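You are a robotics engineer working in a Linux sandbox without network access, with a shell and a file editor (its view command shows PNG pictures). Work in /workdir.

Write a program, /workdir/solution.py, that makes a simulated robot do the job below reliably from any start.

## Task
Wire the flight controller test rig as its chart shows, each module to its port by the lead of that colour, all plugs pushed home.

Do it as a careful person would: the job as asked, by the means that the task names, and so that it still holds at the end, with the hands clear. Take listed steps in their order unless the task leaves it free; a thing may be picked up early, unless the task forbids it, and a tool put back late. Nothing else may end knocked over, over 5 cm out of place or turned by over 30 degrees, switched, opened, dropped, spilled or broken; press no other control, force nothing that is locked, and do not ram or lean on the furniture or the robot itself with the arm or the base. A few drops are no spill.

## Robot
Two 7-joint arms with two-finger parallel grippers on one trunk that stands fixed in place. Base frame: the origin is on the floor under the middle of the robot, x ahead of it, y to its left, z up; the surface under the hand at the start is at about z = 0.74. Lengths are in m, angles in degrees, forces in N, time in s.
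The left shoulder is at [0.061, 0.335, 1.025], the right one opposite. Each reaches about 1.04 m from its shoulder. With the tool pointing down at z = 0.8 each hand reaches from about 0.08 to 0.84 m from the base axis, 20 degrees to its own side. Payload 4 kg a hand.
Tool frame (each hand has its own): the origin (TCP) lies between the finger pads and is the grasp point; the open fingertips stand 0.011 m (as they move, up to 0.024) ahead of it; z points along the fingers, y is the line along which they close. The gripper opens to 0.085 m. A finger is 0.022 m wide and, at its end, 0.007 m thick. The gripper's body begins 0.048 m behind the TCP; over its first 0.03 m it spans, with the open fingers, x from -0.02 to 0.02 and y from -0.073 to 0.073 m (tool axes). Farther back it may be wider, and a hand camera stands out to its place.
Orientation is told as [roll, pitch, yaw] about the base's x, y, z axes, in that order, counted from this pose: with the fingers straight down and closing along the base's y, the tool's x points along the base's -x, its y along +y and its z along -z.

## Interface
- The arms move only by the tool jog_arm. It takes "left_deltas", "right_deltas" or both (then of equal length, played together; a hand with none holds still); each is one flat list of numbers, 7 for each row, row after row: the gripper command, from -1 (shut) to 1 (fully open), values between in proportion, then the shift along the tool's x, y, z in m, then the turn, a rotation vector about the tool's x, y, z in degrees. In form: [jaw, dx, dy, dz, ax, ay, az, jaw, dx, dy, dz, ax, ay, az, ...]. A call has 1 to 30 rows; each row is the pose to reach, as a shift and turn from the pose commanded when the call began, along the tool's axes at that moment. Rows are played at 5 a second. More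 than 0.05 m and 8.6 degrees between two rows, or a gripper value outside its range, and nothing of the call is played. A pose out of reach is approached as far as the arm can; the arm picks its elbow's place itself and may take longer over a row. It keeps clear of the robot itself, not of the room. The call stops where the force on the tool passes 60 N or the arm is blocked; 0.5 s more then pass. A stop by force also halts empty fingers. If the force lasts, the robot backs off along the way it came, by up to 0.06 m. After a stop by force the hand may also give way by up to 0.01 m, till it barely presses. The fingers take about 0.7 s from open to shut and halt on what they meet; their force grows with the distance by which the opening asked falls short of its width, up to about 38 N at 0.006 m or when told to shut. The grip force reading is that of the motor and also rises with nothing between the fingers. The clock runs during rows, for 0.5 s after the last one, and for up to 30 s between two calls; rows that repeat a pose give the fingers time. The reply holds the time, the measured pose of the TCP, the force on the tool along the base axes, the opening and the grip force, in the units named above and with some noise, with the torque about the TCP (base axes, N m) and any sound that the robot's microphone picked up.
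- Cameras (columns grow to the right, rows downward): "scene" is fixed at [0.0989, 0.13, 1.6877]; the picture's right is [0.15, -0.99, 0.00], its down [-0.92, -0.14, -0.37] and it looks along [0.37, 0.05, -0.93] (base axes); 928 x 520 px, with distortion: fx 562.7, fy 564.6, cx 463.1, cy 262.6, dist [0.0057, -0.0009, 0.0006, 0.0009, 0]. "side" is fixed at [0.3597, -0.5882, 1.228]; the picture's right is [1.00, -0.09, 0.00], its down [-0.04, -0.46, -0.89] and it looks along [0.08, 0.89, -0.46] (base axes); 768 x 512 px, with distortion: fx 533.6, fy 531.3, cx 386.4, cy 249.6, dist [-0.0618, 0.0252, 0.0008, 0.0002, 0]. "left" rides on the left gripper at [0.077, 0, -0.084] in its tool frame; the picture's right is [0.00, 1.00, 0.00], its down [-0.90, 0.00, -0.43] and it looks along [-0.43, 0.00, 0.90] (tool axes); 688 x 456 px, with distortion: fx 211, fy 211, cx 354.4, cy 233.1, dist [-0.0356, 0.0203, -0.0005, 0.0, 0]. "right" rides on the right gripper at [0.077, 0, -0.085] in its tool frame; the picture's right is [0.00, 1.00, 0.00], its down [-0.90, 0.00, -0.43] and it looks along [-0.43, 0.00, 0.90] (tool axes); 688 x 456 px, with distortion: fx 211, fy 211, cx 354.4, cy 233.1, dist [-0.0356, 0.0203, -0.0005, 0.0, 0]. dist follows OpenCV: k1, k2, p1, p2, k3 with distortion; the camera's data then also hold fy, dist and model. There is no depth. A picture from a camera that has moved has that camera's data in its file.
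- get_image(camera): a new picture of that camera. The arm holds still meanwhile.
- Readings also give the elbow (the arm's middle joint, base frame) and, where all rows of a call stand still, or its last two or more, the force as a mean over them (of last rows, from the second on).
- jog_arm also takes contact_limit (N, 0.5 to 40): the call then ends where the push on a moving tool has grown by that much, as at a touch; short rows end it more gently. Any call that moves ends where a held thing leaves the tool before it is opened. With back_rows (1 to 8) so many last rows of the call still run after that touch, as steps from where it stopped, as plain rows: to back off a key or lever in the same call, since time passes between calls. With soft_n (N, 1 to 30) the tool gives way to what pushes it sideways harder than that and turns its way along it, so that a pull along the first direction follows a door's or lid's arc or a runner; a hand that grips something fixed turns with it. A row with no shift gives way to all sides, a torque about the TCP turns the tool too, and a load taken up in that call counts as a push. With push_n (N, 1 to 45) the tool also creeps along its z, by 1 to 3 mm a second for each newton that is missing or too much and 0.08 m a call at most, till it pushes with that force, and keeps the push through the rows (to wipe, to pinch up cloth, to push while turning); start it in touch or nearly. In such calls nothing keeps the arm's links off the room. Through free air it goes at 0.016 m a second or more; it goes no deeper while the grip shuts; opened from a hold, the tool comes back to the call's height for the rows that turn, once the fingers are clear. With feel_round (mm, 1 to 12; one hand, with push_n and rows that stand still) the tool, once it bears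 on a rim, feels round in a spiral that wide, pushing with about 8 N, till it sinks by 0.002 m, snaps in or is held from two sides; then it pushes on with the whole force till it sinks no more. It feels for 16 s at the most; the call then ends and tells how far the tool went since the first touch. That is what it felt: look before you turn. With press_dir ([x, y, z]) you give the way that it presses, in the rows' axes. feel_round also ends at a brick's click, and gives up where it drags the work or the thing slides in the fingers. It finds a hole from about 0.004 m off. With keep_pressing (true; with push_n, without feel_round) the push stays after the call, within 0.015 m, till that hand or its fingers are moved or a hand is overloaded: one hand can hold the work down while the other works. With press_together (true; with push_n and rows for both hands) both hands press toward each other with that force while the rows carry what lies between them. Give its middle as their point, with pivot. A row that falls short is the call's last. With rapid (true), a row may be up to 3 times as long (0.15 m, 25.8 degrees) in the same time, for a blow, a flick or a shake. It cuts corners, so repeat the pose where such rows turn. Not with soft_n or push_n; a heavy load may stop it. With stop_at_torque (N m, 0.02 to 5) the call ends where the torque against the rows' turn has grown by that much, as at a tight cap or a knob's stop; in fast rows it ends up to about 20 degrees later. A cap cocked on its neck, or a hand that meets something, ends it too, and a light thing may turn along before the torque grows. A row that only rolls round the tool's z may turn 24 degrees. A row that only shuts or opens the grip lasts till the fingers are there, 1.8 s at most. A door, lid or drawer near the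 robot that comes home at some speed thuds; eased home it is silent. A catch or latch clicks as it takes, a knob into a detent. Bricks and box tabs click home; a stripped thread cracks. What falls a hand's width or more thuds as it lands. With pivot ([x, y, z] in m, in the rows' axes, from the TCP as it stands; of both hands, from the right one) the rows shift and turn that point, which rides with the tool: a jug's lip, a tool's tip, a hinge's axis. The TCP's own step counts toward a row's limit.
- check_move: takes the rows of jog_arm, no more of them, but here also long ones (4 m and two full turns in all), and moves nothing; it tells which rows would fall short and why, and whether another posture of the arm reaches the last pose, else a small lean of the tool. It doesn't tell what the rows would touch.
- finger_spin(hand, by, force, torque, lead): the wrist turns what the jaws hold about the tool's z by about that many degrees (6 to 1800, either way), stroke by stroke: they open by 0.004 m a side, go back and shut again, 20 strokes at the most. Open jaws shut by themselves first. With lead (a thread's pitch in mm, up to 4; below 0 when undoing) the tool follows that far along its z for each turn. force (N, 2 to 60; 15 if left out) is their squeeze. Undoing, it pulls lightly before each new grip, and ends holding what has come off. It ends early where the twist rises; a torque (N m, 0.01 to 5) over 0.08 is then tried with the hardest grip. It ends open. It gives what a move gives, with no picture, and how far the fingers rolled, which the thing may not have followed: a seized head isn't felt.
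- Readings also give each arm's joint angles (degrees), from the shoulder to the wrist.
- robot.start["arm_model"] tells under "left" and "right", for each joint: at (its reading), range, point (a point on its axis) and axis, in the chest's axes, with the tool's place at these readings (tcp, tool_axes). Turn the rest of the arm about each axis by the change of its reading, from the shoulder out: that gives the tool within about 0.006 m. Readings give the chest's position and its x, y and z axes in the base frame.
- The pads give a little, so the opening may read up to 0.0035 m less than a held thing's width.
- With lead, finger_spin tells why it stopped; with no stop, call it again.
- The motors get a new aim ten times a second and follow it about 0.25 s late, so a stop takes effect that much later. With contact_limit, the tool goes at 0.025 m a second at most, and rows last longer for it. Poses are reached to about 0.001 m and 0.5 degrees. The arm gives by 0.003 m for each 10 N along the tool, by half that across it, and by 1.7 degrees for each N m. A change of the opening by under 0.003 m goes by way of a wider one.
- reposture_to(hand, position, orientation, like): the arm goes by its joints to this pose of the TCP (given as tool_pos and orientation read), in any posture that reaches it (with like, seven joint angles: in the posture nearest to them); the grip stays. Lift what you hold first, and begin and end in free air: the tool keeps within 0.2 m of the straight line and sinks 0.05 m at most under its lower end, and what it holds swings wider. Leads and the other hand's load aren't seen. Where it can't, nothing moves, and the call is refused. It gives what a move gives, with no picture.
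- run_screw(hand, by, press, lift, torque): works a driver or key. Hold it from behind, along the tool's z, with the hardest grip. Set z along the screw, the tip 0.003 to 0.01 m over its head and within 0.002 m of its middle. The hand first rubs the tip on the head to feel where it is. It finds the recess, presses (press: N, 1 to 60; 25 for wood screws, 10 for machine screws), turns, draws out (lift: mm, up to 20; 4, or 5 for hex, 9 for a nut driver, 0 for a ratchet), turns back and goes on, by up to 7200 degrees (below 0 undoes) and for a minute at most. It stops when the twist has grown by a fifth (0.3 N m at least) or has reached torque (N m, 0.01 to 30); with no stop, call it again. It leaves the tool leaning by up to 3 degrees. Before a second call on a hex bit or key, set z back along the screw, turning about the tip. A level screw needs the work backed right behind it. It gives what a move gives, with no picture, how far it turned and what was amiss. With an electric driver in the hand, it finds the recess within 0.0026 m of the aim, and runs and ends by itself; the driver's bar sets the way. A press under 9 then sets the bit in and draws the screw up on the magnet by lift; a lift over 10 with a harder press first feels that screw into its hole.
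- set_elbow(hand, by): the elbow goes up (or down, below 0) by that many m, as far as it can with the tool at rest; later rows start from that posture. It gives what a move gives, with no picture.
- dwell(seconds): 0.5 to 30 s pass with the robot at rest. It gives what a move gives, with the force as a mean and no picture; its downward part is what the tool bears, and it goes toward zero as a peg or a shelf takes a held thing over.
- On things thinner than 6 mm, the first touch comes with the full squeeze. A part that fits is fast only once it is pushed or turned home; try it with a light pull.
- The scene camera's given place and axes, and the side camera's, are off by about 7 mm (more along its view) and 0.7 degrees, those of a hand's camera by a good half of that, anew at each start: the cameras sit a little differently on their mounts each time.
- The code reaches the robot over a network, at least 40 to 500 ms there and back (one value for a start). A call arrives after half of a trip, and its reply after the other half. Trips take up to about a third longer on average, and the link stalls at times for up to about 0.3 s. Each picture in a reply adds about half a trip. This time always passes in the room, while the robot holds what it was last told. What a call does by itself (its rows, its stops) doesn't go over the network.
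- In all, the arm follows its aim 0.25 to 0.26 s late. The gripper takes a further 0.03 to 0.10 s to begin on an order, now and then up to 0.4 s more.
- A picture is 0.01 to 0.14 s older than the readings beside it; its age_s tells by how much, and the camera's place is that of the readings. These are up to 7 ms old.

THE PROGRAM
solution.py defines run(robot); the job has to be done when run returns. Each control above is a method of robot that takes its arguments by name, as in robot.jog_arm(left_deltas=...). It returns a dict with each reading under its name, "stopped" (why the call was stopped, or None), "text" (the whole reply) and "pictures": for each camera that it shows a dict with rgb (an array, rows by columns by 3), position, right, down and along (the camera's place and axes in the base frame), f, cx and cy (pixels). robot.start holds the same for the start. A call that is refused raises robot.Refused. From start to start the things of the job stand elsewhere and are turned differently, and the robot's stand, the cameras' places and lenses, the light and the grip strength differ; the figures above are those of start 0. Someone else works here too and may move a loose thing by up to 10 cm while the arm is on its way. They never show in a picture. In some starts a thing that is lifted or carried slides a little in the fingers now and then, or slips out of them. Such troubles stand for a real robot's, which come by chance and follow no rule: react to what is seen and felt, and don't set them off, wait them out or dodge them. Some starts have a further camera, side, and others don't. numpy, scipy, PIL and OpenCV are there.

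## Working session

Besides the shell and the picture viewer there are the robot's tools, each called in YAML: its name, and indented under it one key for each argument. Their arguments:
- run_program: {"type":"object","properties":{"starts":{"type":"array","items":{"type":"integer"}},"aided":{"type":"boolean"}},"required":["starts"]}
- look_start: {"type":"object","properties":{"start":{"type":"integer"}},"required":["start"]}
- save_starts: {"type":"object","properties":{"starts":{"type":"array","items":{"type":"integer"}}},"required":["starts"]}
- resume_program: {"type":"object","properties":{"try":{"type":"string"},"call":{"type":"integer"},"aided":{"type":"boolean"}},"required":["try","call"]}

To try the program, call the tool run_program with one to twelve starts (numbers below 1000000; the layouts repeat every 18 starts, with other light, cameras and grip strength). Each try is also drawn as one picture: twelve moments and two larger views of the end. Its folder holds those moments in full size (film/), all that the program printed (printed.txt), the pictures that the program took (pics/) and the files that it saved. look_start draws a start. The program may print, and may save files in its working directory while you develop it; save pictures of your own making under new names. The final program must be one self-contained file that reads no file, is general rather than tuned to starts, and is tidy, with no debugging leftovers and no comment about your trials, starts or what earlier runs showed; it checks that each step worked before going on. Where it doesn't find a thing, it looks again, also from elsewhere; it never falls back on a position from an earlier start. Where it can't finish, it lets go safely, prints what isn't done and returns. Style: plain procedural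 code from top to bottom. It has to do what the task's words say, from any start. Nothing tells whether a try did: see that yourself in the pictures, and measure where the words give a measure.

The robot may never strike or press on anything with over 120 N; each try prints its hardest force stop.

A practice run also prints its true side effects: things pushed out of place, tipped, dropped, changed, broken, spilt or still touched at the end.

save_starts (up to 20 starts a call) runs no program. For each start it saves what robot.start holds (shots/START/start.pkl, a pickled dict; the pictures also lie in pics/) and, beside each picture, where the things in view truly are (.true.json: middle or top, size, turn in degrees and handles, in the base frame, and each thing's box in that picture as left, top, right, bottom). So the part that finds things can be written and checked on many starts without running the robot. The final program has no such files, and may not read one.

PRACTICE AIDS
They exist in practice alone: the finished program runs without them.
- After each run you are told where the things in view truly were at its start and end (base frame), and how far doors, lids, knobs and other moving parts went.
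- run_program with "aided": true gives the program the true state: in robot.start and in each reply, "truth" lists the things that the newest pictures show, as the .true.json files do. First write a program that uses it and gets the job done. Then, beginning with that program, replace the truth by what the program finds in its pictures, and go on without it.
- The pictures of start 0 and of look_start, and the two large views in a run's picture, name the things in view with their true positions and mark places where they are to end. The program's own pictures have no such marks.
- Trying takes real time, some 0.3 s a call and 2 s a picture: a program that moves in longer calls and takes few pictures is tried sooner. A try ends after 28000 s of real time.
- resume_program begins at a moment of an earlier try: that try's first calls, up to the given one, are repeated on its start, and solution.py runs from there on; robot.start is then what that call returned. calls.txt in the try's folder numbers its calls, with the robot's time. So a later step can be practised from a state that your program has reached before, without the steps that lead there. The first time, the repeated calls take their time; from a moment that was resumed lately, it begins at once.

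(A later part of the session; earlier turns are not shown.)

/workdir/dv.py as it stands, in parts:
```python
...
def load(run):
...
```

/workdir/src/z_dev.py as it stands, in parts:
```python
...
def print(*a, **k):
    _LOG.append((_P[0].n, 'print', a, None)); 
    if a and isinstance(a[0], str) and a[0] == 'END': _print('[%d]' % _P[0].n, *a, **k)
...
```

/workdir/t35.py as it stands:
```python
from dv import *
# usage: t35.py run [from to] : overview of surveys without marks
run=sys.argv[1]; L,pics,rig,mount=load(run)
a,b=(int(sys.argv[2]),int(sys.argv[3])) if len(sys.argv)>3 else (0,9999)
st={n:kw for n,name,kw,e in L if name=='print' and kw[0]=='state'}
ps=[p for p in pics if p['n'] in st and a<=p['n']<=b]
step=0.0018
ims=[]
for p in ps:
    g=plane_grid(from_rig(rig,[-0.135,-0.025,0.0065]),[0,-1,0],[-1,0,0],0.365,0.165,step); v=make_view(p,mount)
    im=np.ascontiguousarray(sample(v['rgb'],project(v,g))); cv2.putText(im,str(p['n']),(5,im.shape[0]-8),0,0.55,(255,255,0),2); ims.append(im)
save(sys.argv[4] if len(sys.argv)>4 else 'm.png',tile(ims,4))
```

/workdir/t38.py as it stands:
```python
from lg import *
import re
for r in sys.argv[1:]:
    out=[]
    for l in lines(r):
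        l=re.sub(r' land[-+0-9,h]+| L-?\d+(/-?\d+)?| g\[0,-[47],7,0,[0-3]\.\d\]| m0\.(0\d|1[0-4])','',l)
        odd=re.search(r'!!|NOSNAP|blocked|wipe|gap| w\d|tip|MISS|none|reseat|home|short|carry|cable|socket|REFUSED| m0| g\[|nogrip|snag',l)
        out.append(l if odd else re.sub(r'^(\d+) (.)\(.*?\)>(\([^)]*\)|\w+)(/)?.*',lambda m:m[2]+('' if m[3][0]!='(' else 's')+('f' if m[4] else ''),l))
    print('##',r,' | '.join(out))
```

run_program:
  starts: [54,56,57,58,59,60,61,63,64,65,68,70]

```text
start 54: the program ran to its end; ended at 806 s after 378 calls; force stops 0; side effects: none; picture: runs/018_start54/film.png
truly, at the start (base frame, m): green lead middle [0.319, 0.224, 0.742]; green plug middle [0.423, 0.238, 0.746], turned -94.0 degrees; green plug middle [0.421, 0.196, 0.746], turned -94.0 degrees; yellow lead middle [0.318, 0.0, 0.743]; yellow plug middle [0.404, 0.055, 0.746], turned -73.0 degrees; yellow plug middle [0.429, 0.023, 0.747], turned -72.0 degrees; white lead middle [0.371, 0.393, 0.742]; white plug middle [0.459, 0.457, 0.746], turned -65.0 degrees; white plug middle [0.477, 0.419, 0.746], turned -65.0 degrees; blue lead middle [0.337, -0.135, 0.742]; blue plug middle [0.416, -0.066, 0.746], turned -60.0 degrees; blue plug middle [0.437, -0.102, 0.746], turned -60.0 degrees; orange lead middle [0.311, 0.323, 0.742]; orange plug middle [0.418, 0.326, 0.746], turned -100.0 degrees; orange plug middle [0.41, 0.284, 0.746], turned -100.0 degrees; red lead middle [0.405, 0.012, 0.742]
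truly, at the end (base frame, m): green lead middle [0.45, 0.287, 0.757]; green plug middle [0.533, 0.4, 0.776], turned -90.0 degrees; green plug middle [0.533, 0.174, 0.776], turned -91.0 degrees; yellow lead middle [0.433, 0.301, 0.758]; yellow plug middle [0.536, 0.35, 0.776], turned -90.0 degrees; yellow plug middle [0.536, 0.25, 0.776], turned -90.0 degrees; white lead middle [0.445, 0.198, 0.757]; white plug middle [0.536, 0.3, 0.776], turned -90.0 degrees; white plug middle [0.536, 0.098, 0.776], turned -90.0 degrees; blue lead middle [0.444, 0.11, 0.76]; blue plug middle [0.533, 0.212, 0.776], turned -90.0 degrees; blue plug middle [0.533, 0.01, 0.776], turned -90.0 degrees; orange lead middle [0.434, 0.008, 0.757]; orange plug middle [0.534, 0.06, 0.776], turned -90.0 degrees; orange plug middle [0.534, -0.04, 0.776], turned -90.0 degrees; red lead middle [0.451, 0.024, 0.756]
[378] END 12 16
real time 1801

start 56: the program ran to its end; ended at 1576 s after 731 calls; force stops 0; side effects: none; picture: runs/018_start56/film.png
truly, at the start (base frame, m): green lead middle [0.411, 0.146, 0.742]; green plug middle [0.496, 0.211, 0.746], turned -63.0 degrees; green plug middle [0.511, 0.172, 0.746], turned -65.0 degrees; yellow lead middle [0.347, 0.032, 0.743]; yellow plug middle [0.455, 0.036, 0.746], turned -99.0 degrees; yellow plug middle [0.449, -0.006, 0.747], turned -99.0 degrees; white lead middle [0.44, 0.426, 0.742]; white plug middle [0.541, 0.464, 0.746], turned -81.0 degrees; white plug middle [0.548, 0.423, 0.746], turned -81.0 degrees; blue lead middle [0.443, -0.005, 0.742]; blue plug middle [0.547, 0.008, 0.746], turned -95.0 degrees; blue plug middle [0.544, -0.034, 0.746], turned -95.0 degrees; orange lead middle [0.366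, 0.295, 0.742]; orange plug middle [0.469, 0.321, 0.746], turned -87.0 degrees; orange plug middle [0.471, 0.279, 0.746], turned -87.0 degrees; red lead middle [0.399, 0.071, 0.744]
truly, at the end (base frame, m): green lead middle [0.5, 0.288, 0.757]; green plug middle [0.583, 0.4, 0.776], turned -89.0 degrees; green plug middle [0.583, 0.174, 0.776], turned -91.0 degrees; yellow lead middle [0.484, 0.293, 0.758]; yellow plug middle [0.586, 0.35, 0.776], turned -90.0 degrees; yellow plug middle [0.586, 0.25, 0.776], turned -90.0 degrees; white lead middle [0.499, 0.19, 0.763]; white plug middle [0.586, 0.3, 0.776], turned 90.0 degrees; white plug middle [0.586, 0.098, 0.776], turned -90.0 degrees; blue lead middle [0.485, 0.142, 0.756]; blue plug middle [0.583, 0.212, 0.776], turned -90.0 degrees; blue plug middle [0.517, 0.015, 0.754], turned 118.0 degrees; orange lead middle [0.484, 0.009, 0.756]; orange plug middle [0.584, 0.06, 0.775], turned -90.0 degrees; orange plug middle [0.584, -0.04, 0.776], turned -90.0 degrees; red lead middle [0.501, 0.023, 0.756]
[731] END 11 34
real time 3007

start 57: the program ran to its end; ended at 691 s after 345 calls; force stops 0; side effects: none; picture: runs/018_start57/film.png
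truly, at the start (base frame, m): green lead middle [0.361, 0.344, 0.743]; green plug middle [0.461, 0.314, 0.746], turned -116.0 degrees; green plug middle [0.441, 0.277, 0.746], turned -116.0 degrees; yellow lead middle [0.342, 0.091, 0.742]; yellow plug middle [0.436, 0.139, 0.746], turned -67.0 degrees; yellow plug middle [0.452, 0.1, 0.746], turned -67.0 degrees; white lead middle [0.271, 0.451, 0.742]; white plug middle [0.37, 0.498, 0.746], turned -76.0 degrees; white plug middle [0.38, 0.457, 0.746], turned -76.0 degrees; blue lead middle [0.258, 0.014, 0.741]; blue plug middle [0.35, 0.065, 0.746], turned -73.0 degrees; blue plug middle [0.362, 0.024, 0.746], turned -73.0 degrees; orange lead middle [0.333, 0.375, 0.743]; orange plug middle [0.435, 0.404, 0.746], turned -86.0 degrees; orange plug middle [0.438, 0.365, 0.747], turned -84.0 degrees; red lead middle [0.398, 0.169, 0.742]
truly, at the end (base frame, m): green lead middle [0.469, 0.388, 0.761]; green plug middle [0.533, 0.274, 0.776], turned -90.0 degrees; green plug middle [0.533, 0.5, 0.776], turned -89.0 degrees; yellow lead middle [0.434, 0.395, 0.761]; yellow plug middle [0.536, 0.45, 0.776], turned 27.0 degrees; yellow plug middle [0.536, 0.35, 0.776], turned -90.0 degrees; white lead middle [0.445, 0.299, 0.759]; white plug middle [0.536, 0.4, 0.776], turned -90.0 degrees; white plug middle [0.536, 0.198, 0.776], turned -90.0 degrees; blue lead middle [0.444, 0.212, 0.759]; blue plug middle [0.533, 0.312, 0.776], turned -90.0 degrees; blue plug middle [0.533, 0.11, 0.776], turned -90.0 degrees; orange lead middle [0.435, 0.115, 0.757]; orange plug middle [0.534, 0.16, 0.776], turned -90.0 degrees; orange plug middle [0.534, 0.06, 0.776], turned -90.0 degrees; red lead middle [0.451, 0.127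, 0.758]
[345] END 12 15
real time 1292

start 58: the program ran to its end; ended at 893 s after 433 calls; force stops 0; side effects: none; picture: runs/018_start58/film.png
truly, at the start (base frame, m): green lead middle [0.352, 0.201, 0.744]; green plug middle [0.459, 0.231, 0.746], turned -84.0 degrees; green plug middle [0.449, 0.19, 0.747], turned -78.0 degrees; yellow lead middle [0.313, 0.039, 0.742]; yellow plug middle [0.421, 0.037, 0.746], turned -102.0 degrees; yellow plug middle [0.412, -0.004, 0.746], turned -102.0 degrees; white lead middle [0.375, 0.391, 0.742]; white plug middle [0.483, 0.395, 0.746], turned -99.0 degrees; white plug middle [0.477, 0.353, 0.746], turned -99.0 degrees; blue lead middle [0.408, -0.05, 0.742]; blue plug middle [0.513, -0.046, 0.746], turned -100.0 degrees; blue plug middle [0.506, -0.088, 0.746], turned -100.0 degrees; orange lead middle [0.308, 0.305, 0.742]; orange plug middle [0.414, 0.312, 0.746], turned -98.0 degrees; orange plug middle [0.409, 0.27, 0.746], turned -98.0 degrees; red lead middle [0.392, 0.158, 0.742]
truly, at the end (base frame, m): green lead middle [0.45, 0.287, 0.757]; green plug middle [0.533, 0.4, 0.776], turned -90.0 degrees; green plug middle [0.533, 0.174, 0.776], turned -90.0 degrees; yellow lead middle [0.435, 0.291, 0.757]; yellow plug middle [0.536, 0.35, 0.776], turned -90.0 degrees; yellow plug middle [0.536, 0.25, 0.776], turned -90.0 degrees; white lead middle [0.445, 0.199, 0.758]; white plug middle [0.536, 0.3, 0.776], turned -90.0 degrees; white plug middle [0.536, 0.098, 0.776], turned -90.0 degrees; blue lead middle [0.444, 0.11, 0.761]; blue plug middle [0.533, 0.212, 0.776], turned -90.0 degrees; blue plug middle [0.533, 0.01, 0.776], turned -91.0 degrees; orange lead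 middle [0.434, 0.006, 0.759]; orange plug middle [0.534, 0.06, 0.776], turned -90.0 degrees; orange plug middle [0.534, -0.04, 0.776], turned -90.0 degrees; red lead middle [0.45, 0.027, 0.759]
[433] END 12 19
real time 1609

start 59: the program ran to its end; ended at 870 s after 433 calls; force stops 0; side effects: none; picture: runs/018_start59/film.png
truly, at the start (base frame, m): green lead middle [0.44, 0.318, 0.742]; green plug middle [0.545, 0.316, 0.746], turned -103.0 degrees; green plug middle [0.536, 0.275, 0.746], turned -103.0 degrees; yellow lead middle [0.43, 0.123, 0.743]; yellow plug middle [0.538, 0.117, 0.746], turned -104.0 degrees; yellow plug middle [0.529, 0.079, 0.746], turned -104.0 degrees; white lead middle [0.42, 0.495, 0.742]; white plug middle [0.508, 0.559, 0.746], turned -66.0 degrees; white plug middle [0.525, 0.52, 0.746], turned -66.0 degrees; blue lead middle [0.342, 0.027, 0.742]; blue plug middle [0.446, 0.042, 0.746], turned -94.0 degrees; blue plug middle [0.443, 0.0, 0.746], turned -94.0 degrees; orange lead middle [0.365, 0.341, 0.743]; orange plug middle [0.471, 0.346, 0.746], turned -98.0 degrees; orange plug middle [0.465, 0.304, 0.746], turned -99.0 degrees; red lead middle [0.436, 0.177, 0.743]
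truly, at the end (base frame, m): green lead middle [0.5, 0.386, 0.758]; green plug middle [0.583, 0.5, 0.776], turned -89.0 degrees; green plug middle [0.583, 0.274, 0.776], turned -91.0 degrees; yellow lead middle [0.517, 0.359, 0.757]; yellow plug middle [0.586, 0.35, 0.776], turned -90.0 degrees; yellow plug middle [0.586, 0.45, 0.776], turned 90.0 degrees; white lead middle [0.495, 0.304, 0.758]; white plug middle [0.586, 0.4, 0.776], turned -90.0 degrees; white plug middle [0.586, 0.198, 0.776], turned -90.0 degrees; blue lead middle [0.494, 0.21, 0.761]; blue plug middle [0.582, 0.312, 0.777], turned -90.0 degrees; blue plug middle [0.583, 0.11, 0.776], turned -91.0 degrees; orange lead middle [0.484, 0.109, 0.758]; orange plug middle [0.584, 0.16, 0.776], turned -90.0 degrees; orange plug middle [0.584, 0.06, 0.776], turned -90.0 degrees; red lead middle [0.501, 0.125, 0.756]
[433] END 12 19
real time 1656

start 60: the program ran to its end; ended at 713 s after 351 calls; force stops 0; side effects: none; picture: runs/018_start60/film.png
truly, at the start (base frame, m): green lead middle [0.445, 0.185, 0.742]; green plug middle [0.548, 0.206, 0.746], turned -90.0 degrees; green plug middle [0.548, 0.164, 0.746], turned -90.0 degrees; yellow lead middle [0.436, 0.006, 0.742]; yellow plug middle [0.544, 0.016, 0.746], turned -96.0 degrees; yellow plug middle [0.54, -0.026, 0.746], turned -96.0 degrees; white lead middle [0.397, 0.449, 0.742]; white plug middle [0.502, 0.419, 0.746], turned -120.0 degrees; white plug middle [0.481, 0.382, 0.746], turned -120.0 degrees; blue lead middle [0.396, -0.074, 0.742]; blue plug middle [0.501, -0.071, 0.746], turned -100.0 degrees; blue plug middle [0.494, -0.112, 0.746], turned -100.0 degrees; orange lead middle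 [0.439, 0.253, 0.742]; orange plug middle [0.532, 0.304, 0.746], turned -72.0 degrees; orange plug middle [0.544, 0.264, 0.746], turned -72.0 degrees; red lead middle [0.489, 0.089, 0.742]
truly, at the end (base frame, m): green lead middle [0.55, 0.288, 0.757]; green plug middle [0.633, 0.4, 0.776], turned -89.0 degrees; green plug middle [0.633, 0.174, 0.776], turned -91.0 degrees; yellow lead middle [0.534, 0.295, 0.757]; yellow plug middle [0.636, 0.35, 0.776], turned -90.0 degrees; yellow plug middle [0.636, 0.25, 0.776], turned -90.0 degrees; white lead middle [0.545, 0.198, 0.757]; white plug middle [0.636, 0.3, 0.776], turned -90.0 degrees; white plug middle [0.636, 0.098, 0.776], turned -90.0 degrees; blue lead middle [0.543, 0.111, 0.759]; blue plug middle [0.632, 0.212, 0.775], turned -89.0 degrees; blue plug middle [0.632, 0.01, 0.775], turned -90.0 degrees; orange lead middle [0.534, 0.012, 0.756]; orange plug middle [0.634, 0.06, 0.776], turned -90.0 degrees; orange plug middle [0.634, -0.04, 0.776], turned -90.0 degrees; red lead middle [0.551, 0.023, 0.757]
[351] END 12 15
real time 1308

start 61: the program ran to its end; ended at 979 s after 457 calls; force stops 0; side effects: none; picture: runs/018_start61/film.png
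truly, at the start (base frame, m): green lead middle [0.429, 0.203, 0.742]; green plug middle [0.531, 0.224, 0.746], turned -86.0 degrees; green plug middle [0.533, 0.187, 0.746], turned -94.0 degrees; yellow lead middle [0.403, 0.04, 0.742]; yellow plug middle [0.511, 0.031, 0.746], turned -106.0 degrees; yellow plug middle [0.5, -0.01, 0.746], turned -106.0 degrees; white lead middle [0.477, 0.417, 0.742]; white plug middle [0.584, 0.439, 0.746], turned -90.0 degrees; white plug middle [0.584, 0.397, 0.746], turned -90.0 degrees; blue lead middle [0.505, -0.044, 0.742]; blue plug middle [0.59, 0.023, 0.746], turned -75.0 degrees; blue plug middle [0.601, -0.018, 0.746], turned -75.0 degrees; orange lead middle [0.47, 0.287, 0.742]; orange plug middle [0.565, 0.335, 0.746], turned -73.0 degrees; orange plug middle [0.576, 0.295, 0.746], turned -76.0 degrees; red lead middle [0.492, 0.093, 0.742]
truly, at the end (base frame, m): green lead middle [0.55, 0.286, 0.757]; green plug middle [0.633, 0.399, 0.776], turned -88.0 degrees; green plug middle [0.633, 0.174, 0.776], turned -91.0 degrees; yellow lead middle [0.534, 0.293, 0.757]; yellow plug middle [0.636, 0.35, 0.775], turned -90.0 degrees; yellow plug middle [0.636, 0.25, 0.776], turned -90.0 degrees; white lead middle [0.544, 0.2, 0.757]; white plug middle [0.636, 0.3, 0.776], turned -90.0 degrees; white plug middle [0.636, 0.098, 0.776], turned -90.0 degrees; blue lead middle [0.545, 0.105, 0.761]; blue plug middle [0.633, 0.212, 0.776], turned -90.0 degrees; blue plug middle [0.633, 0.01, 0.776], turned -90.0 degrees; orange lead middle [0.534, 0.005, 0.758]; orange plug middle [0.634, 0.06, 0.776], turned -90.0 degrees; orange plug middle [0.634, -0.04, 0.776], turned -90.0 degrees; red lead middle [0.551, 0.022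, 0.757]
[457] END 12 19
real time 1721

start 63: the program ran to its end; ended at 777 s after 384 calls; force stops 0; side effects: none; picture: runs/018_start63/film.png
truly, at the start (base frame, m): green lead middle [0.356, 0.234, 0.742]; green plug middle [0.46, 0.216, 0.746], turned -111.0 degrees; green plug middle [0.445, 0.177, 0.746], turned -111.0 degrees; yellow lead middle [0.395, 0.052, 0.742]; yellow plug middle [0.503, 0.046, 0.746], turned -105.0 degrees; yellow plug middle [0.492, 0.005, 0.746], turned -105.0 degrees; white lead middle [0.332, 0.365, 0.743]; white plug middle [0.42, 0.434, 0.746], turned -60.0 degrees; white plug middle [0.432, 0.398, 0.747], turned -60.0 degrees; blue lead middle [0.349, -0.119, 0.742]; blue plug middle [0.451, -0.095, 0.746], turned -88.0 degrees; blue plug middle [0.452, -0.137, 0.746], turned -88.0 degrees; orange lead middle [0.387, 0.33, 0.743]; orange plug middle [0.493, 0.322, 0.746], turned -104.0 degrees; orange plug middle [0.481, 0.282, 0.746], turned -106.0 degrees; red lead middle [0.324, 0.124, 0.742]
truly, at the end (base frame, m): green lead middle [0.45, 0.287, 0.758]; green plug middle [0.533, 0.4, 0.776], turned -89.0 degrees; green plug middle [0.533, 0.174, 0.776], turned -91.0 degrees; yellow lead middle [0.435, 0.288, 0.759]; yellow plug middle [0.536, 0.35, 0.776], turned 9.0 degrees; yellow plug middle [0.536, 0.25, 0.776], turned -90.0 degrees; white lead middle [0.444, 0.199, 0.759]; white plug middle [0.536, 0.3, 0.776], turned -90.0 degrees; white plug middle [0.536, 0.098, 0.776], turned -90.0 degrees; blue lead middle [0.443, 0.11, 0.761]; blue plug middle [0.532, 0.212, 0.777], turned -89.0 degrees; blue plug middle [0.533, 0.011, 0.776], turned -91.0 degrees; orange lead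 middle [0.434, 0.006, 0.757]; orange plug middle [0.534, 0.06, 0.776], turned -90.0 degrees; orange plug middle [0.534, -0.04, 0.776], turned -90.0 degrees; red lead middle [0.451, 0.022, 0.757]
[384] END 12 16
real time 1404

start 64: the program ran to its end; ended at 711 s after 396 calls; force stops 0; side effects: none; picture: runs/018_start64/film.png
truly, at the start (base frame, m): green lead middle [0.33, 0.249, 0.744]; green plug middle [0.429, 0.237, 0.746], turned -113.0 degrees; green plug middle [0.425, 0.194, 0.746], turned -109.0 degrees; yellow lead middle [0.284, 0.031, 0.742]; yellow plug middle [0.387, 0.049, 0.746], turned -92.0 degrees; yellow plug middle [0.395, 0.009, 0.746], turned -93.0 degrees; white lead middle [0.315, 0.42, 0.742]; white plug middle [0.423, 0.431, 0.746], turned -95.0 degrees; white plug middle [0.42, 0.389, 0.746], turned -95.0 degrees; blue lead middle [0.31, -0.121, 0.742]; blue plug middle [0.384, -0.046, 0.746], turned -56.0 degrees; blue plug middle [0.407, -0.081, 0.746], turned -56.0 degrees; orange lead middle [0.264, 0.308, 0.743]; orange plug middle [0.371, 0.324, 0.746], turned -92.0 degrees; orange plug middle [0.364, 0.28, 0.746], turned -91.0 degrees; red lead middle [0.25, 0.111, 0.742]
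truly, at the end (base frame, m): green lead middle [0.4, 0.287, 0.758]; green plug middle [0.483, 0.4, 0.776], turned -90.0 degrees; green plug middle [0.483, 0.174, 0.776], turned -91.0 degrees; yellow lead middle [0.383, 0.302, 0.762]; yellow plug middle [0.486, 0.35, 0.776], turned -99.0 degrees; yellow plug middle [0.486, 0.25, 0.776], turned -90.0 degrees; white lead middle [0.395, 0.2, 0.758]; white plug middle [0.486, 0.3, 0.776], turned -90.0 degrees; white plug middle [0.486, 0.098, 0.776], turned -90.0 degrees; blue lead middle [0.394, 0.112, 0.759]; blue plug middle [0.483, 0.212, 0.776], turned -90.0 degrees; blue plug middle [0.483, 0.01, 0.776], turned -90.0 degrees; orange lead middle [0.385, 0.018, 0.756]; orange plug middle [0.484, 0.06, 0.776], turned -90.0 degrees; orange plug middle [0.484, -0.04, 0.776], turned -90.0 degrees; red lead middle [0.401, 0.022, 0.757]
[396] END 12 17
real time 1661

start 65: the program ran to its end; ended at 757 s after 411 calls; force stops 0; side effects: none; picture: runs/018_start65/film.png
truly, at the start (base frame, m): green lead middle [0.471, 0.176, 0.742]; green plug middle [0.571, 0.207, 0.746], turned -84.0 degrees; green plug middle [0.575, 0.165, 0.746], turned -84.0 degrees; yellow lead middle [0.443, 0.002, 0.742]; yellow plug middle [0.544, 0.043, 0.746], turned -79.0 degrees; yellow plug middle [0.552, 0.002, 0.746], turned -79.0 degrees; white lead middle [0.359, 0.399, 0.741]; white plug middle [0.468, 0.396, 0.746], turned -103.0 degrees; white plug middle [0.459, 0.355, 0.746], turned -103.0 degrees; blue lead middle [0.501, -0.066, 0.742]; blue plug middle [0.606, -0.076, 0.746], turned -107.0 degrees; blue plug middle [0.593, -0.116, 0.746], turned -107.0 degrees; orange lead middle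 [0.499, 0.349, 0.742]; orange plug middle [0.605, 0.337, 0.746], turned -108.0 degrees; orange plug middle [0.592, 0.297, 0.746], turned -108.0 degrees; red lead middle [0.421, 0.092, 0.742]
truly, at the end (base frame, m): green lead middle [0.549, 0.285, 0.756]; green plug middle [0.632, 0.398, 0.775], turned -84.0 degrees; green plug middle [0.633, 0.175, 0.776], turned -91.0 degrees; yellow lead middle [0.534, 0.295, 0.757]; yellow plug middle [0.636, 0.35, 0.776], turned -90.0 degrees; yellow plug middle [0.636, 0.25, 0.776], turned -90.0 degrees; white lead middle [0.545, 0.199, 0.757]; white plug middle [0.636, 0.3, 0.776], turned -90.0 degrees; white plug middle [0.636, 0.098, 0.776], turned -90.0 degrees; blue lead middle [0.544, 0.11, 0.759]; blue plug middle [0.633, 0.212, 0.776], turned -90.0 degrees; blue plug middle [0.633, 0.01, 0.776], turned -90.0 degrees; orange lead middle [0.534, 0.008, 0.756]; orange plug middle [0.634, 0.06, 0.776], turned -90.0 degrees; orange plug middle [0.634, -0.04, 0.776], turned -90.0 degrees; red lead middle [0.551, 0.023, 0.756]
[411] END 12 18
real time 1448

start 68: the program ran to its end; ended at 803 s after 422 calls; force stops 0; side effects: none; picture: runs/018_start68/film.png
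truly, at the start (base frame, m): green lead middle [0.336, 0.34, 0.743]; green plug middle [0.437, 0.309, 0.746], turned -119.0 degrees; green plug middle [0.416, 0.272, 0.746], turned -117.0 degrees; yellow lead middle [0.336, 0.128, 0.742]; yellow plug middle [0.444, 0.139, 0.746], turned -95.0 degrees; yellow plug middle [0.44, 0.097, 0.746], turned -95.0 degrees; white lead middle [0.286, 0.459, 0.742]; white plug middle [0.384, 0.507, 0.746], turned -75.0 degrees; white plug middle [0.395, 0.466, 0.746], turned -75.0 degrees; blue lead middle [0.261, -0.055, 0.742]; blue plug middle [0.327, 0.027, 0.746], turned -50.0 degrees; blue plug middle [0.353, -0.005, 0.746], turned -50.0 degrees; orange lead middle [0.297, 0.328, 0.744]; orange plug middle [0.373, 0.402, 0.747], turned -57.0 degrees; orange plug middle [0.397, 0.366, 0.747], turned -57.0 degrees; red lead middle [0.356, 0.216, 0.742]
truly, at the end (base frame, m): green lead middle [0.421, 0.385, 0.764]; green plug middle [0.483, 0.275, 0.776], turned -91.0 degrees; green plug middle [0.482, 0.5, 0.776], turned -89.0 degrees; yellow lead middle [0.383, 0.4, 0.759]; yellow plug middle [0.486, 0.45, 0.776], turned -90.0 degrees; yellow plug middle [0.486, 0.35, 0.776], turned -90.0 degrees; white lead middle [0.396, 0.307, 0.757]; white plug middle [0.486, 0.4, 0.776], turned -90.0 degrees; white plug middle [0.486, 0.198, 0.776], turned -90.0 degrees; blue lead middle [0.394, 0.211, 0.76]; blue plug middle [0.483, 0.312, 0.776], turned -90.0 degrees; blue plug middle [0.483, 0.11, 0.776], turned -91.0 degrees; orange lead middle [0.385, 0.103, 0.757]; orange plug middle [0.484, 0.16, 0.776], turned -90.0 degrees; orange plug middle [0.484, 0.06, 0.776], turned -90.0 degrees; red lead middle [0.402, 0.123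, 0.754]
[422] END 12 19
real time 2002

start 70: the program ran to its end; ended at 931 s after 421 calls; force stops 0; side effects: none; picture: runs/018_start70/film.png
truly, at the start (base frame, m): green lead middle [0.421, 0.306, 0.742]; green plug middle [0.526, 0.314, 0.746], turned -97.0 degrees; green plug middle [0.52, 0.272, 0.746], turned -97.0 degrees; yellow lead middle [0.367, 0.11, 0.742]; yellow plug middle [0.473, 0.134, 0.746], turned -88.0 degrees; yellow plug middle [0.474, 0.092, 0.746], turned -88.0 degrees; white lead middle [0.455, 0.552, 0.742]; white plug middle [0.564, 0.551, 0.746], turned -102.0 degrees; white plug middle [0.555, 0.51, 0.746], turned -102.0 degrees; blue lead middle [0.368, 0.006, 0.742]; blue plug middle [0.472, 0.02, 0.746], turned -94.0 degrees; blue plug middle [0.469, -0.022, 0.746], turned -94.0 degrees; orange lead middle [0.427, 0.416, 0.742]; orange plug middle [0.53, 0.441, 0.746], turned -88.0 degrees; orange plug middle [0.532, 0.399, 0.746], turned -88.0 degrees; red lead middle [0.456, 0.165, 0.742]
truly, at the end (base frame, m): green lead middle [0.5, 0.388, 0.757]; green plug middle [0.583, 0.5, 0.776], turned -90.0 degrees; green plug middle [0.583, 0.274, 0.776], turned -90.0 degrees; yellow lead middle [0.484, 0.393, 0.757]; yellow plug middle [0.586, 0.45, 0.776], turned -90.0 degrees; yellow plug middle [0.586, 0.35, 0.776], turned -90.0 degrees; white lead middle [0.494, 0.298, 0.758]; white plug middle [0.586, 0.4, 0.776], turned -90.0 degrees; white plug middle [0.586, 0.198, 0.776], turned -90.0 degrees; blue lead middle [0.493, 0.206, 0.764]; blue plug middle [0.583, 0.312, 0.776], turned -90.0 degrees; blue plug middle [0.583, 0.11, 0.776], turned -90.0 degrees; orange lead middle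 [0.492, 0.089, 0.769]; orange plug middle [0.584, 0.16, 0.776], turned 90.0 degrees; orange plug middle [0.584, 0.06, 0.777], turned -90.0 degrees; red lead middle [0.509, 0.132, 0.758]
[421] END 12 16
real time 1690
```

```bash
cd /workdir && python3 t38.py $(ls runs | grep ^018)
```

```text
## 018_start54 23 Y(121,-134,18)>(235,-230,-54) c18 wipe2.2 | Ys | R | R | Of | O | 154 W(72,264,26)>(205,150,-61) c11 wipe2.7 | G | G | Wf | W | Y | Y | Bs | B | B | 378  END 12 16
## 018_start56 Ys | 40 Y(145,-119,-1)>(235,-240,46) REFUSED51 it found no way there; nothing moved REFUSED reposture_to it found no way there; nothing moved | 58 B(53,-189,-6)>(105,-330,-41) c10 g[0,-14,7,0,1.6] | Bs | R | R | Of | O | Ws | G | G | Wf | W | 286 Y(239,-246,43)>RECEIVER/(85,0) g[0,13,7,0,4.5] | Yf | Y | 356 B(126,-286,-14)>B c12 w13.0 tip 45 | 375 snag:b1 B(153,-295,-67)>VIDEO/(165,50) c14 w12.8 | B | 423 B-socket(14,57,0)>B/(85,-150) !!430:pop | 449 B(102,-139,-110)>VIDEO !!461:2 (left hand): the held thing left the tool; the comman w18.8 | 467 B(102,-138,-115)>VIDEO wipe-4.1 w13.0 tip 45 | 491 B(76,-9,-82)>VIDEO !!500:2 (left hand): the held thing left the tool; the comman wipe-3.5 w12.7 tip 30 | 512 B-socket(14,57,0)>B/(85,-150) !!519:pop | 535 B(111,-123,-122)>VIDEO !!544:2 (left hand): the held thing left the tool; the comman w18.8 | 550 B(112,-122,-113)>VIDEO w12.7 tip 45 | 570 B(81,-10,-82)>VIDEO !!578:5 (left hand): the held thing left the tool; the comman w18.2 | 584 B-socket(14,57,0)>B/(85,-150) !!590:pop | 605 B(80,-143,-108)>VIDEO w12.5 tip 45 | 628 B(78,-9,-85)>VIDEO !!637:2 (left hand): the held thing left the tool; the comman wipe-2.8 w18.2 | 643 B-socket(14,57,0)>B/(85,-150) !!649:pop | 667 B(79,-142,-108)>VIDEO w13.0 tip 45 | 690 B(78,-8,-88)>VIDEO !!700:2 (left hand):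 the held thing left the tool; the comman wipe-4.3 w18.9 | 706 B-socket(14,57,0)>B/(85,-150) !!712:pop | 731  END 11 34 Not done: the blue lead from VIDEO to port B.
## 018_start57 Ys | Ys | R | R | Of | O | 156 G-cable(120,87,-31)>(135,10,-60) c23 w2.2 | G | G | W | W | Yf | 279 Y(182,187,115)>RECEIVER w12.6 | B | B | 345  END 12 15
## 018_start58 23 Y(137,-158,-13)>(235,-310,-58) g[0,-14,7,0,1.8] wipe-3.4 | 43 Y(128,-121,5)>(185,-260,-36) g[0,-14,7,0,1.5] wipe-3.0 | Bs | Bs | Rf | 131 R(158,-178,-97)>POWER w12.6 | Of | O | Ws | Ws | G | G | W | W | Yf | Y | 363 B(95,-275,7)>(125,-40,45) c12 w12.9 tip 45 | 384 snag:b1 B(106,-281,-46)>VIDEO | B | 433  END 12 19
## 018_start59 Ys | Ys | Rf | 86 R(80,-174,-13)>POWER m0.16 g[180,-4,7,0,3.0] wipe6.3 w0.0 | 108 R-socket(14,-19,0)>D/(75,-240) !!115:pop | R | 149 snag:y2 O(133,49,-9)>MOTORS/(125,-10) c11 | 178 snag:y2 O(149,9,85)>F | 198 snag:y4 W(74,264,25)>(225,-40,-66) | 217 snag:y4 G(51,59,-13)>COMPASS | 235 snag:y4 G(60,33,-53)>C | 255 snag:y4 W(132,246,43)>CAMERA | 275 snag:y4 W(218,-36,-97)>E | 296 snag:y4 Y(125,-314,-85)>(225,-120,47) c17 g[0,4,7,0,1.5] | 315 snag:y4 Y(228,-122,48)>A/(145,230) | Y | Bs | B | 403 B(89,15,46)>B gap7.3 NOSNAP | 433  END 12 19
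## 018_start60 Ys | Ys | R | R | Of | 129 O(185,-2,92)>F m0.26 wipe3.3 w18.8 | O | G | G | W | W | Yf | Y | B | 319 B(148,-196,-84)>VIDEO wipe2.0 home:D=0.03 | 351  END 12 15
## 018_start61 Ys | Ys | Bs | Bs | R | R | Of | O | Ws | G | G | 254 W(232,138,-71)>E/(95,130) gap14.1 NOSNAP gap5.7 NOSNAP | W | W | Yf | Y | Bs | B | 430 B(89,5,36)>B home:COMPASS=0.0302 | 457  END 12 19
## 018_start63 23 Y(58,-150,-15)>(215,-270,-77) c12 g[0,-14,7,0,1.5] | 40 Y(47,-111,-8)>(235,-220,27) g[0,-14,7,0,1.5] | R | R | Of | O | Ws | G | G | W | W | Yf | 289 Y(182,198,109)>RECEIVER w13.1 | 310 B(96,-249,1)>(85,10,43) c10 g[0,-14,7,0,1.5] | B | B | 384  END 12 16
## 018_start64 Bs | 43 B(122,-198,-4)>(175,-260,39) g[0,-14,7,0,1.6] | 63 Y(105,-146,-4)>(235,-270,-63) g[0,-14,7,0,1.5] | 82 Y(115,-106,-4)>(235,-220,7) g[0,-14,7,0,1.5] | R | R | Of | O | Ws | G | G | W | W | 299 Y(216,-234,-17)>RECEIVER w12.3 | Y | B | B | 396  END 12 17
## 018_start65 Bs | 40 B(45,-232,-11)>(155,-280,39) wipe2.2 | Ys | 80 Y(110,-112,0)>(235,-230,30) wipe2.0 | 99 R(121,-66,7)>POWER carry None [61.5, 62.4, 57.3, 56.5, 132.9, -75.6, -16.8] | R | R | Of | O | 210 G(77,51,5)>COMPASS gap3.2 | 231 G(70,24,-57)>C wipe2.7 | W | W | Yf | Y | Bs | 363 B(124,-295,-68)>VIDEO wipe2.6 gap2.1 | 383 B(89,2,48)>B home:COMPASS=0.0304 | 411  END 12 18
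## 018_start68 23 Y(61,-158,-6)>(235,-240,-84) c11 g[0,-14,7,0,1.5] | Ys | R | R | Of | O | Ws | G | 190 W(83,260,20)>(195,230,49) c13 w14.7 | 208 W(114,94,-4)>(135,-50,-31) g[0,4,7,0,1.0] | 226 G(86,61,-73)>C w12.8 | G | W | W | Y | 329 Y(203,-23,-100)>A w15.2 | Bs | B | 391 B(91,27,49)>B home:COMPASS=0.03 | 422  END 12 19
## 018_start70 23 Y(127,-162,2)>(185,-350,-46) c10 g[0,-14,7,0,2.4] | Ys | R | R | Of | 130 MISS b1,o0 O-socket(14,-195,0)>MOTORS/(125,-30) !!137:pop | O | 175 W(44,255,-11)>(235,150,-88) c15 wipe2.5 w14.6 | G | G | Wf | 264 W(113,141,71)>CAMERA w13.6 | Yf | Y | Bf | 369 B(135,28,67)>B home:MOTORS=-1 reseat MOTORS !!403:pop | 421  END 12 16
```

```bash
cd /workdir && python3 t35.py 018_start56 0 900 && python3 -c "
from PIL import Image; im=Image.open('tmp/m.png'); print(im.size)"
```

```text
(1628, 1665)
```

View /workdir/tmp/m.png

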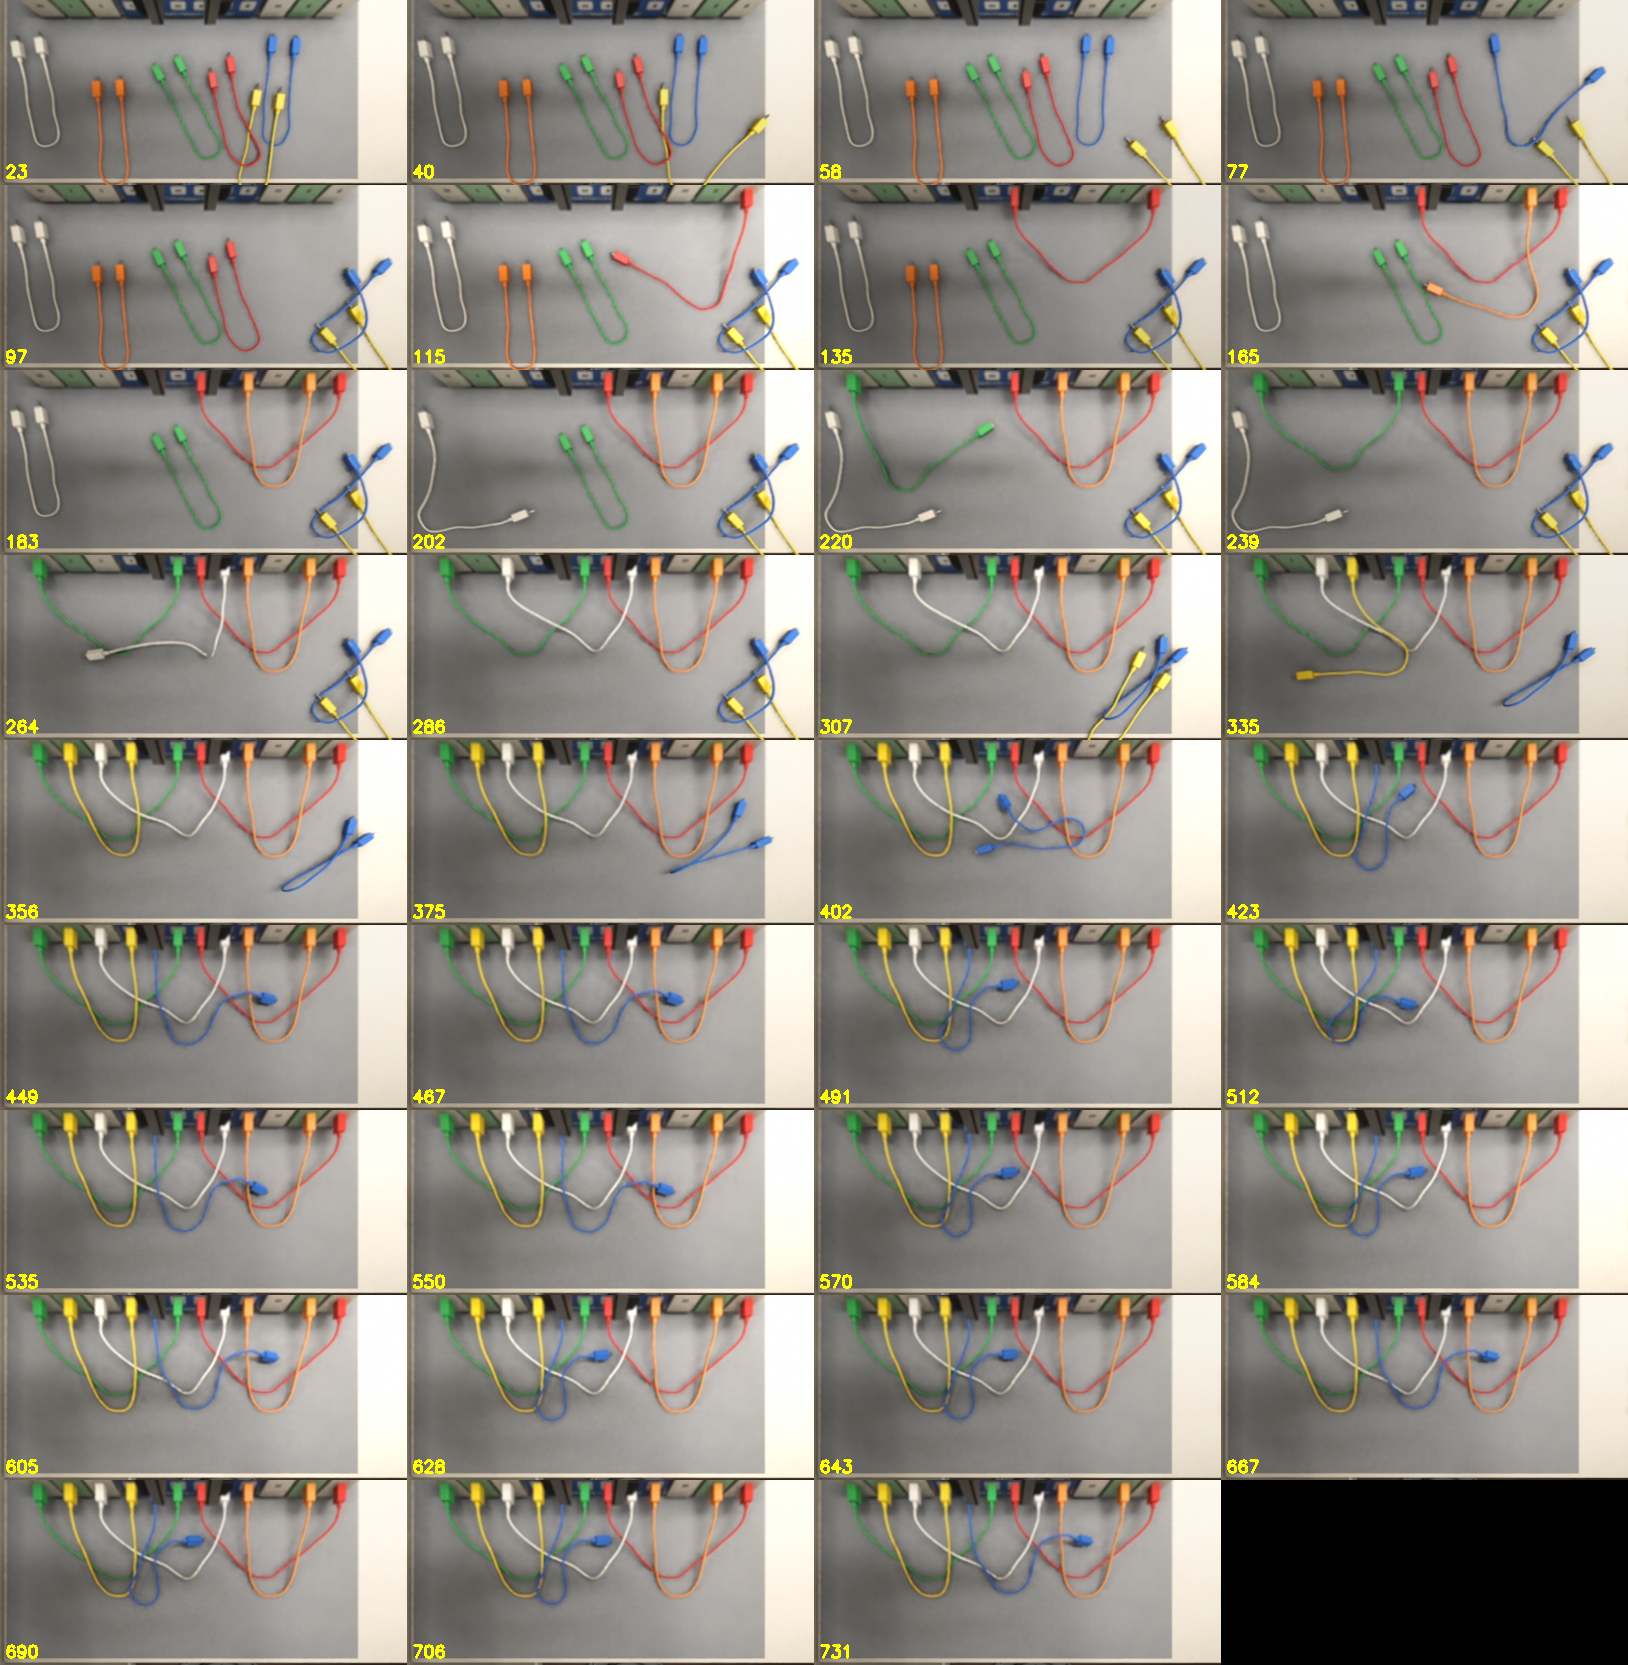

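```bash
cd /workdir && cat src/x_test.py; cat kin.py | head -60; python3 - <<'E'
import cv2,numpy as np
a=cv2.imread('start0/pics/000_scene.png'); b=cv2.imread('start0/pics/000_side.png')
b=cv2.resize(b,(int(b.shape[1]*a.shape[0]/b.shape[0]),a.shape[0]))
cv2.imwrite('tmp/m.png',np.hstack([a,b]))
from dv import *
L,pics,rig,mount=load('018_start56'); print(rig,mount)
for n,name,kw,e in L:
    if name!='print' and n in (1,2,356,355,354): print(n,name,{k:v for k,v in e.items() if k.startswith('right') or 'joint' in k or 'elbow' in k})
E
```

```text
def truth_of(job, colour):
    job["robot"].get_image(camera="left")
    out = []
    for t in getattr(job["robot"], "truth", []):
        if t["name"] == colour + " plug":
            out.append((np.round(to_rig(job["rig"], t["centre"]) * 1000).tolist(), t.get("yaw"), t.get("tilt")))
    return out


def grab(job, colour, near, socket=None):
    sheet, loose = survey(job, VIEWPOINTS[0])
    print("state", set(job["wired"]), [], loose)
    plug = min(loose[colour], key=lambda p: np.linalg.norm(p[:2] - near))
    grip = min(find_grips(job, sheet, loose, colour, plug, "plug"), key=lambda g: g["cost"])
    print("T before", truth_of(job, colour))
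    ok = take_hold(job, loose, {"colour": colour, "grip": grip, "socket": socket, "spot": plug[:3]})
    print("T grab", colour, plug, ok, job["reading"]["left_grip_width"], truth_of(job, colour))
    return ok, sheet


def run(robot):
    job = {"robot": robot, "reading": robot.start, "opening": {"left": FULL_OPENING, "right": FULL_OPENING},
           "heard": [], "mount": np.zeros(6), "rig": None, "held": None, "wired": set(), "failed": [], "moved": []}
    make_room(job)
    measure_rig(job)
    let_go(job)
    job["failed"] = [("white", np.zeros(2)), ("blue", np.zeros(2))]
    ok, sheet = grab(job, "white", np.array([-0.1, 0.1]), "E")
    if ok:
        spot = np.array([-0.21, 0.0, 0.0])
        lay_out(job, lift_point(job, sheet, "white"), np.array([-0.2, 0.22]), spot[:2], 15)
        lay_down(job, spot)
        leave_on_mat(job)
        for _ in range(3):
            ok, sheet = grab(job, "white", spot[:2], "E")
            if not ok:
                break
            done = plug_in(job, "E")
            print("T plugged", done)
            if done:
                job["wired"].add("E")
                break
            lay_down(job, spot)
            leave_on_mat(job)
    let_go(job)
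    ok, sheet = grab(job, "blue", np.array([-0.1, -0.1]), "VIDEO")
    if ok:
        near = np.array([-0.15, -0.34])
        lay_out(job, lift_point(job, sheet, "blue"), near, np.array([-0.06, -0.145]), 85)
        if plug_in(job, "VIDEO"):
            job["wired"].add("VIDEO")
        let_go(job)
        for k in range(4):
            ok, sheet = grab(job, "blue", near, "B")
            if ok:
                spot = np.array([-0.17, -0.30, -60.0])
                lay_down(job, spot)
                tip_over(job, (-1) ** k)
                near = spot[:2]
            leave_on_mat(job)
    move_over(job, rig_pose(job, *VIEWPOINTS[0]))
    print("END")
import numpy as np,pickle
from scipy.spatial.transform import Rotation as Rot
from scipy.optimize import least_squares
DOWN=np.diag([-1.,1.,-1.])
def attitude(roll,pitch,yaw): return Rot.from_euler('xyz',[roll,pitch,yaw],degrees=True).as_matrix()@DOWN
def fk(m,q):
    R=np.eye(3); t=np.zeros(3); pts=[]
    for at,p,a,v in zip(m['at'],m['point'],m['axis'],q):
        p=np.array(p); a=np.array(a)/np.linalg.norm(a)
        pts.append(R@p+t)
        Q=Rot.from_rotvec(a*np.radians(v-at)).as_matrix()
        t=t+R@(p-Q@p); R=R@Q
    c=np.array([0,0,1.0249])
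    return R@m['tcp']+t+c,R@np.array(m['tool_axes']).T,np.array(pts)+c
def ik(m,p,R,q0,swivel):
    def res(q):
        P,Q,pts=fk(m,q)
        s,e,w=pts[1],pts[3],pts[5]
        u=(w-s)/np.linalg.norm(w-s); side=np.cross([0,0,1],u); side/=np.linalg.norm(side); up=np.cross(u,side)
        ang=np.degrees(np.arctan2((e-s)@side,(e-s)@up))
        return np.r_[(P-p)*1000,Rot.from_matrix(Q@R.T).as_rotvec(degrees=True)*5,(ang-swivel)*0.1]
    s=least_squares(res,q0)
    return (s.x+180)%360-180,np.linalg.norm(s.fun[:6])
if __name__=='__main__':
    d=pickle.load(open('shots/0/start.pkl','rb'))
    np.set_printoptions(precision=0,suppress=True,linewidth=200)
    for s in range(18):
        e=pickle.load(open(f'shots/{s}/start.pkl','rb')); print(s,e['left_joint angles'],e['right_joint angles'])
    m=d['arm_model']['left']
    for tilt in (0,-15):
      for sw in (-20,-45):
        print('tilt',tilt,'swivel',sw)
        for x in (0.25,0.45,0.62):
            for y in (0.5,0.35,0.15,-0.12):
                q,e=ik(m,[x,y,0.77],attitude(0,tilt,0),[0,30,0,90,180,-60,0],sw)
                print(x,y,q,round(e,1),fk(m,q)[2][3]*1000)
[ 0.5973  0.1547  0.7409 -0.051 ] [-0.0048  0.0026 -0.001  -0.0037 -0.003   0.0005]
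1 jog_arm {'left_joint angles': [-81.7, -36.7, -48.0, 110.4, -26.5, 95.5, -142.7], 'left_elbow': [0.0157, 0.0797, 1.3583], 'right_tool_pos': [0.3496, -0.4709, 1.0997], 'right_orientation': [0.0, 0.0, 20.0], 'right_ft_force': [0.0, 0.3, 0.0], 'right_moment': [0.0, 0.02, -0.01], 'right_grip_width': 0.0851, 'right_grasp_force': 0.0, 'right_joint angles': [-79.7, 47.8, -117.7, 93.9, 43.4, 107.3, 167.5], 'right_elbow': [0.0988, -0.6355, 1.3124], "right joints allow a turn about the tool's z of": [360.0, -20.0]}
2 reposture_to {'left_joint angles': [43.4, 0.4, 8.2, 84.6, 0.1, 90.3, -103.8], 'left_elbow': [0.0689, 0.3315, 1.4457], 'right_tool_pos': [0.3499, -0.4705, 1.0996], 'right_orientation': [-0.1, 0.1, 20.0], 'right_ft_force': [0.0, 1.1, -0.2], 'right_moment': [0.01, -0.01, 0.01], 'right_grip_width': 0.0851, 'right_grasp_force': 0.1, 'right_joint angles': [-79.6, 47.7, -117.6, 93.9, 43.5, 107.3, 167.4], 'right_elbow': [0.1014, -0.6337, 1.3121]}
354 jog_arm {'left_joint angles': [32.0, 53.3, 58.8, 99.4, 121.5, -54.6, 49.4], 'left_elbow': [0.3513, 0.1567, 1.2714], 'right_tool_pos': [0.3498, -0.4702, 1.0998], 'right_orientation': [-0.1, 0.1, 20.0], 'right_ft_force': [-0.4, 0.7, 0.5], 'right_mean force': [-0.02, -0.12, -0.16], 'right_moment': [0.0, 0.01, -0.01], 'right_grip_width': 0.0851, 'right_grasp_force': 0.1, 'right_joint angles': [-79.5, 47.9, -117.8, 93.9, 43.6, 107.5, 167.2], 'right_elbow': [0.1026, -0.638, 1.3109], "left joints allow a turn about the tool's z of": [160.0, -230.0]}
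355 jog_arm {'left_joint angles': [69.5, 37.3, 78.0, 93.7, 142.7, -79.8, 13.1], 'left_elbow': [0.1611, 0.088, 1.3574], 'right_tool_pos': [0.3498, -0.4702, 1.0998], 'right_orientation': [-0.1, 0.1, 20.0], 'right_ft_force': [0.8, -0.2, 0.9], 'right_moment': [-0.01, -0.02, -0.01], 'right_grip_width': 0.0851, 'right_grasp_force': 0.1, 'right_joint angles': [-79.5, 47.9, -117.8, 93.9, 43.6, 107.5, 167.2], 'right_elbow': [0.1026, -0.638, 1.3109], "left joints allow a turn about the tool's z of": [190.0, -210.0]}
356 get_image {}
```

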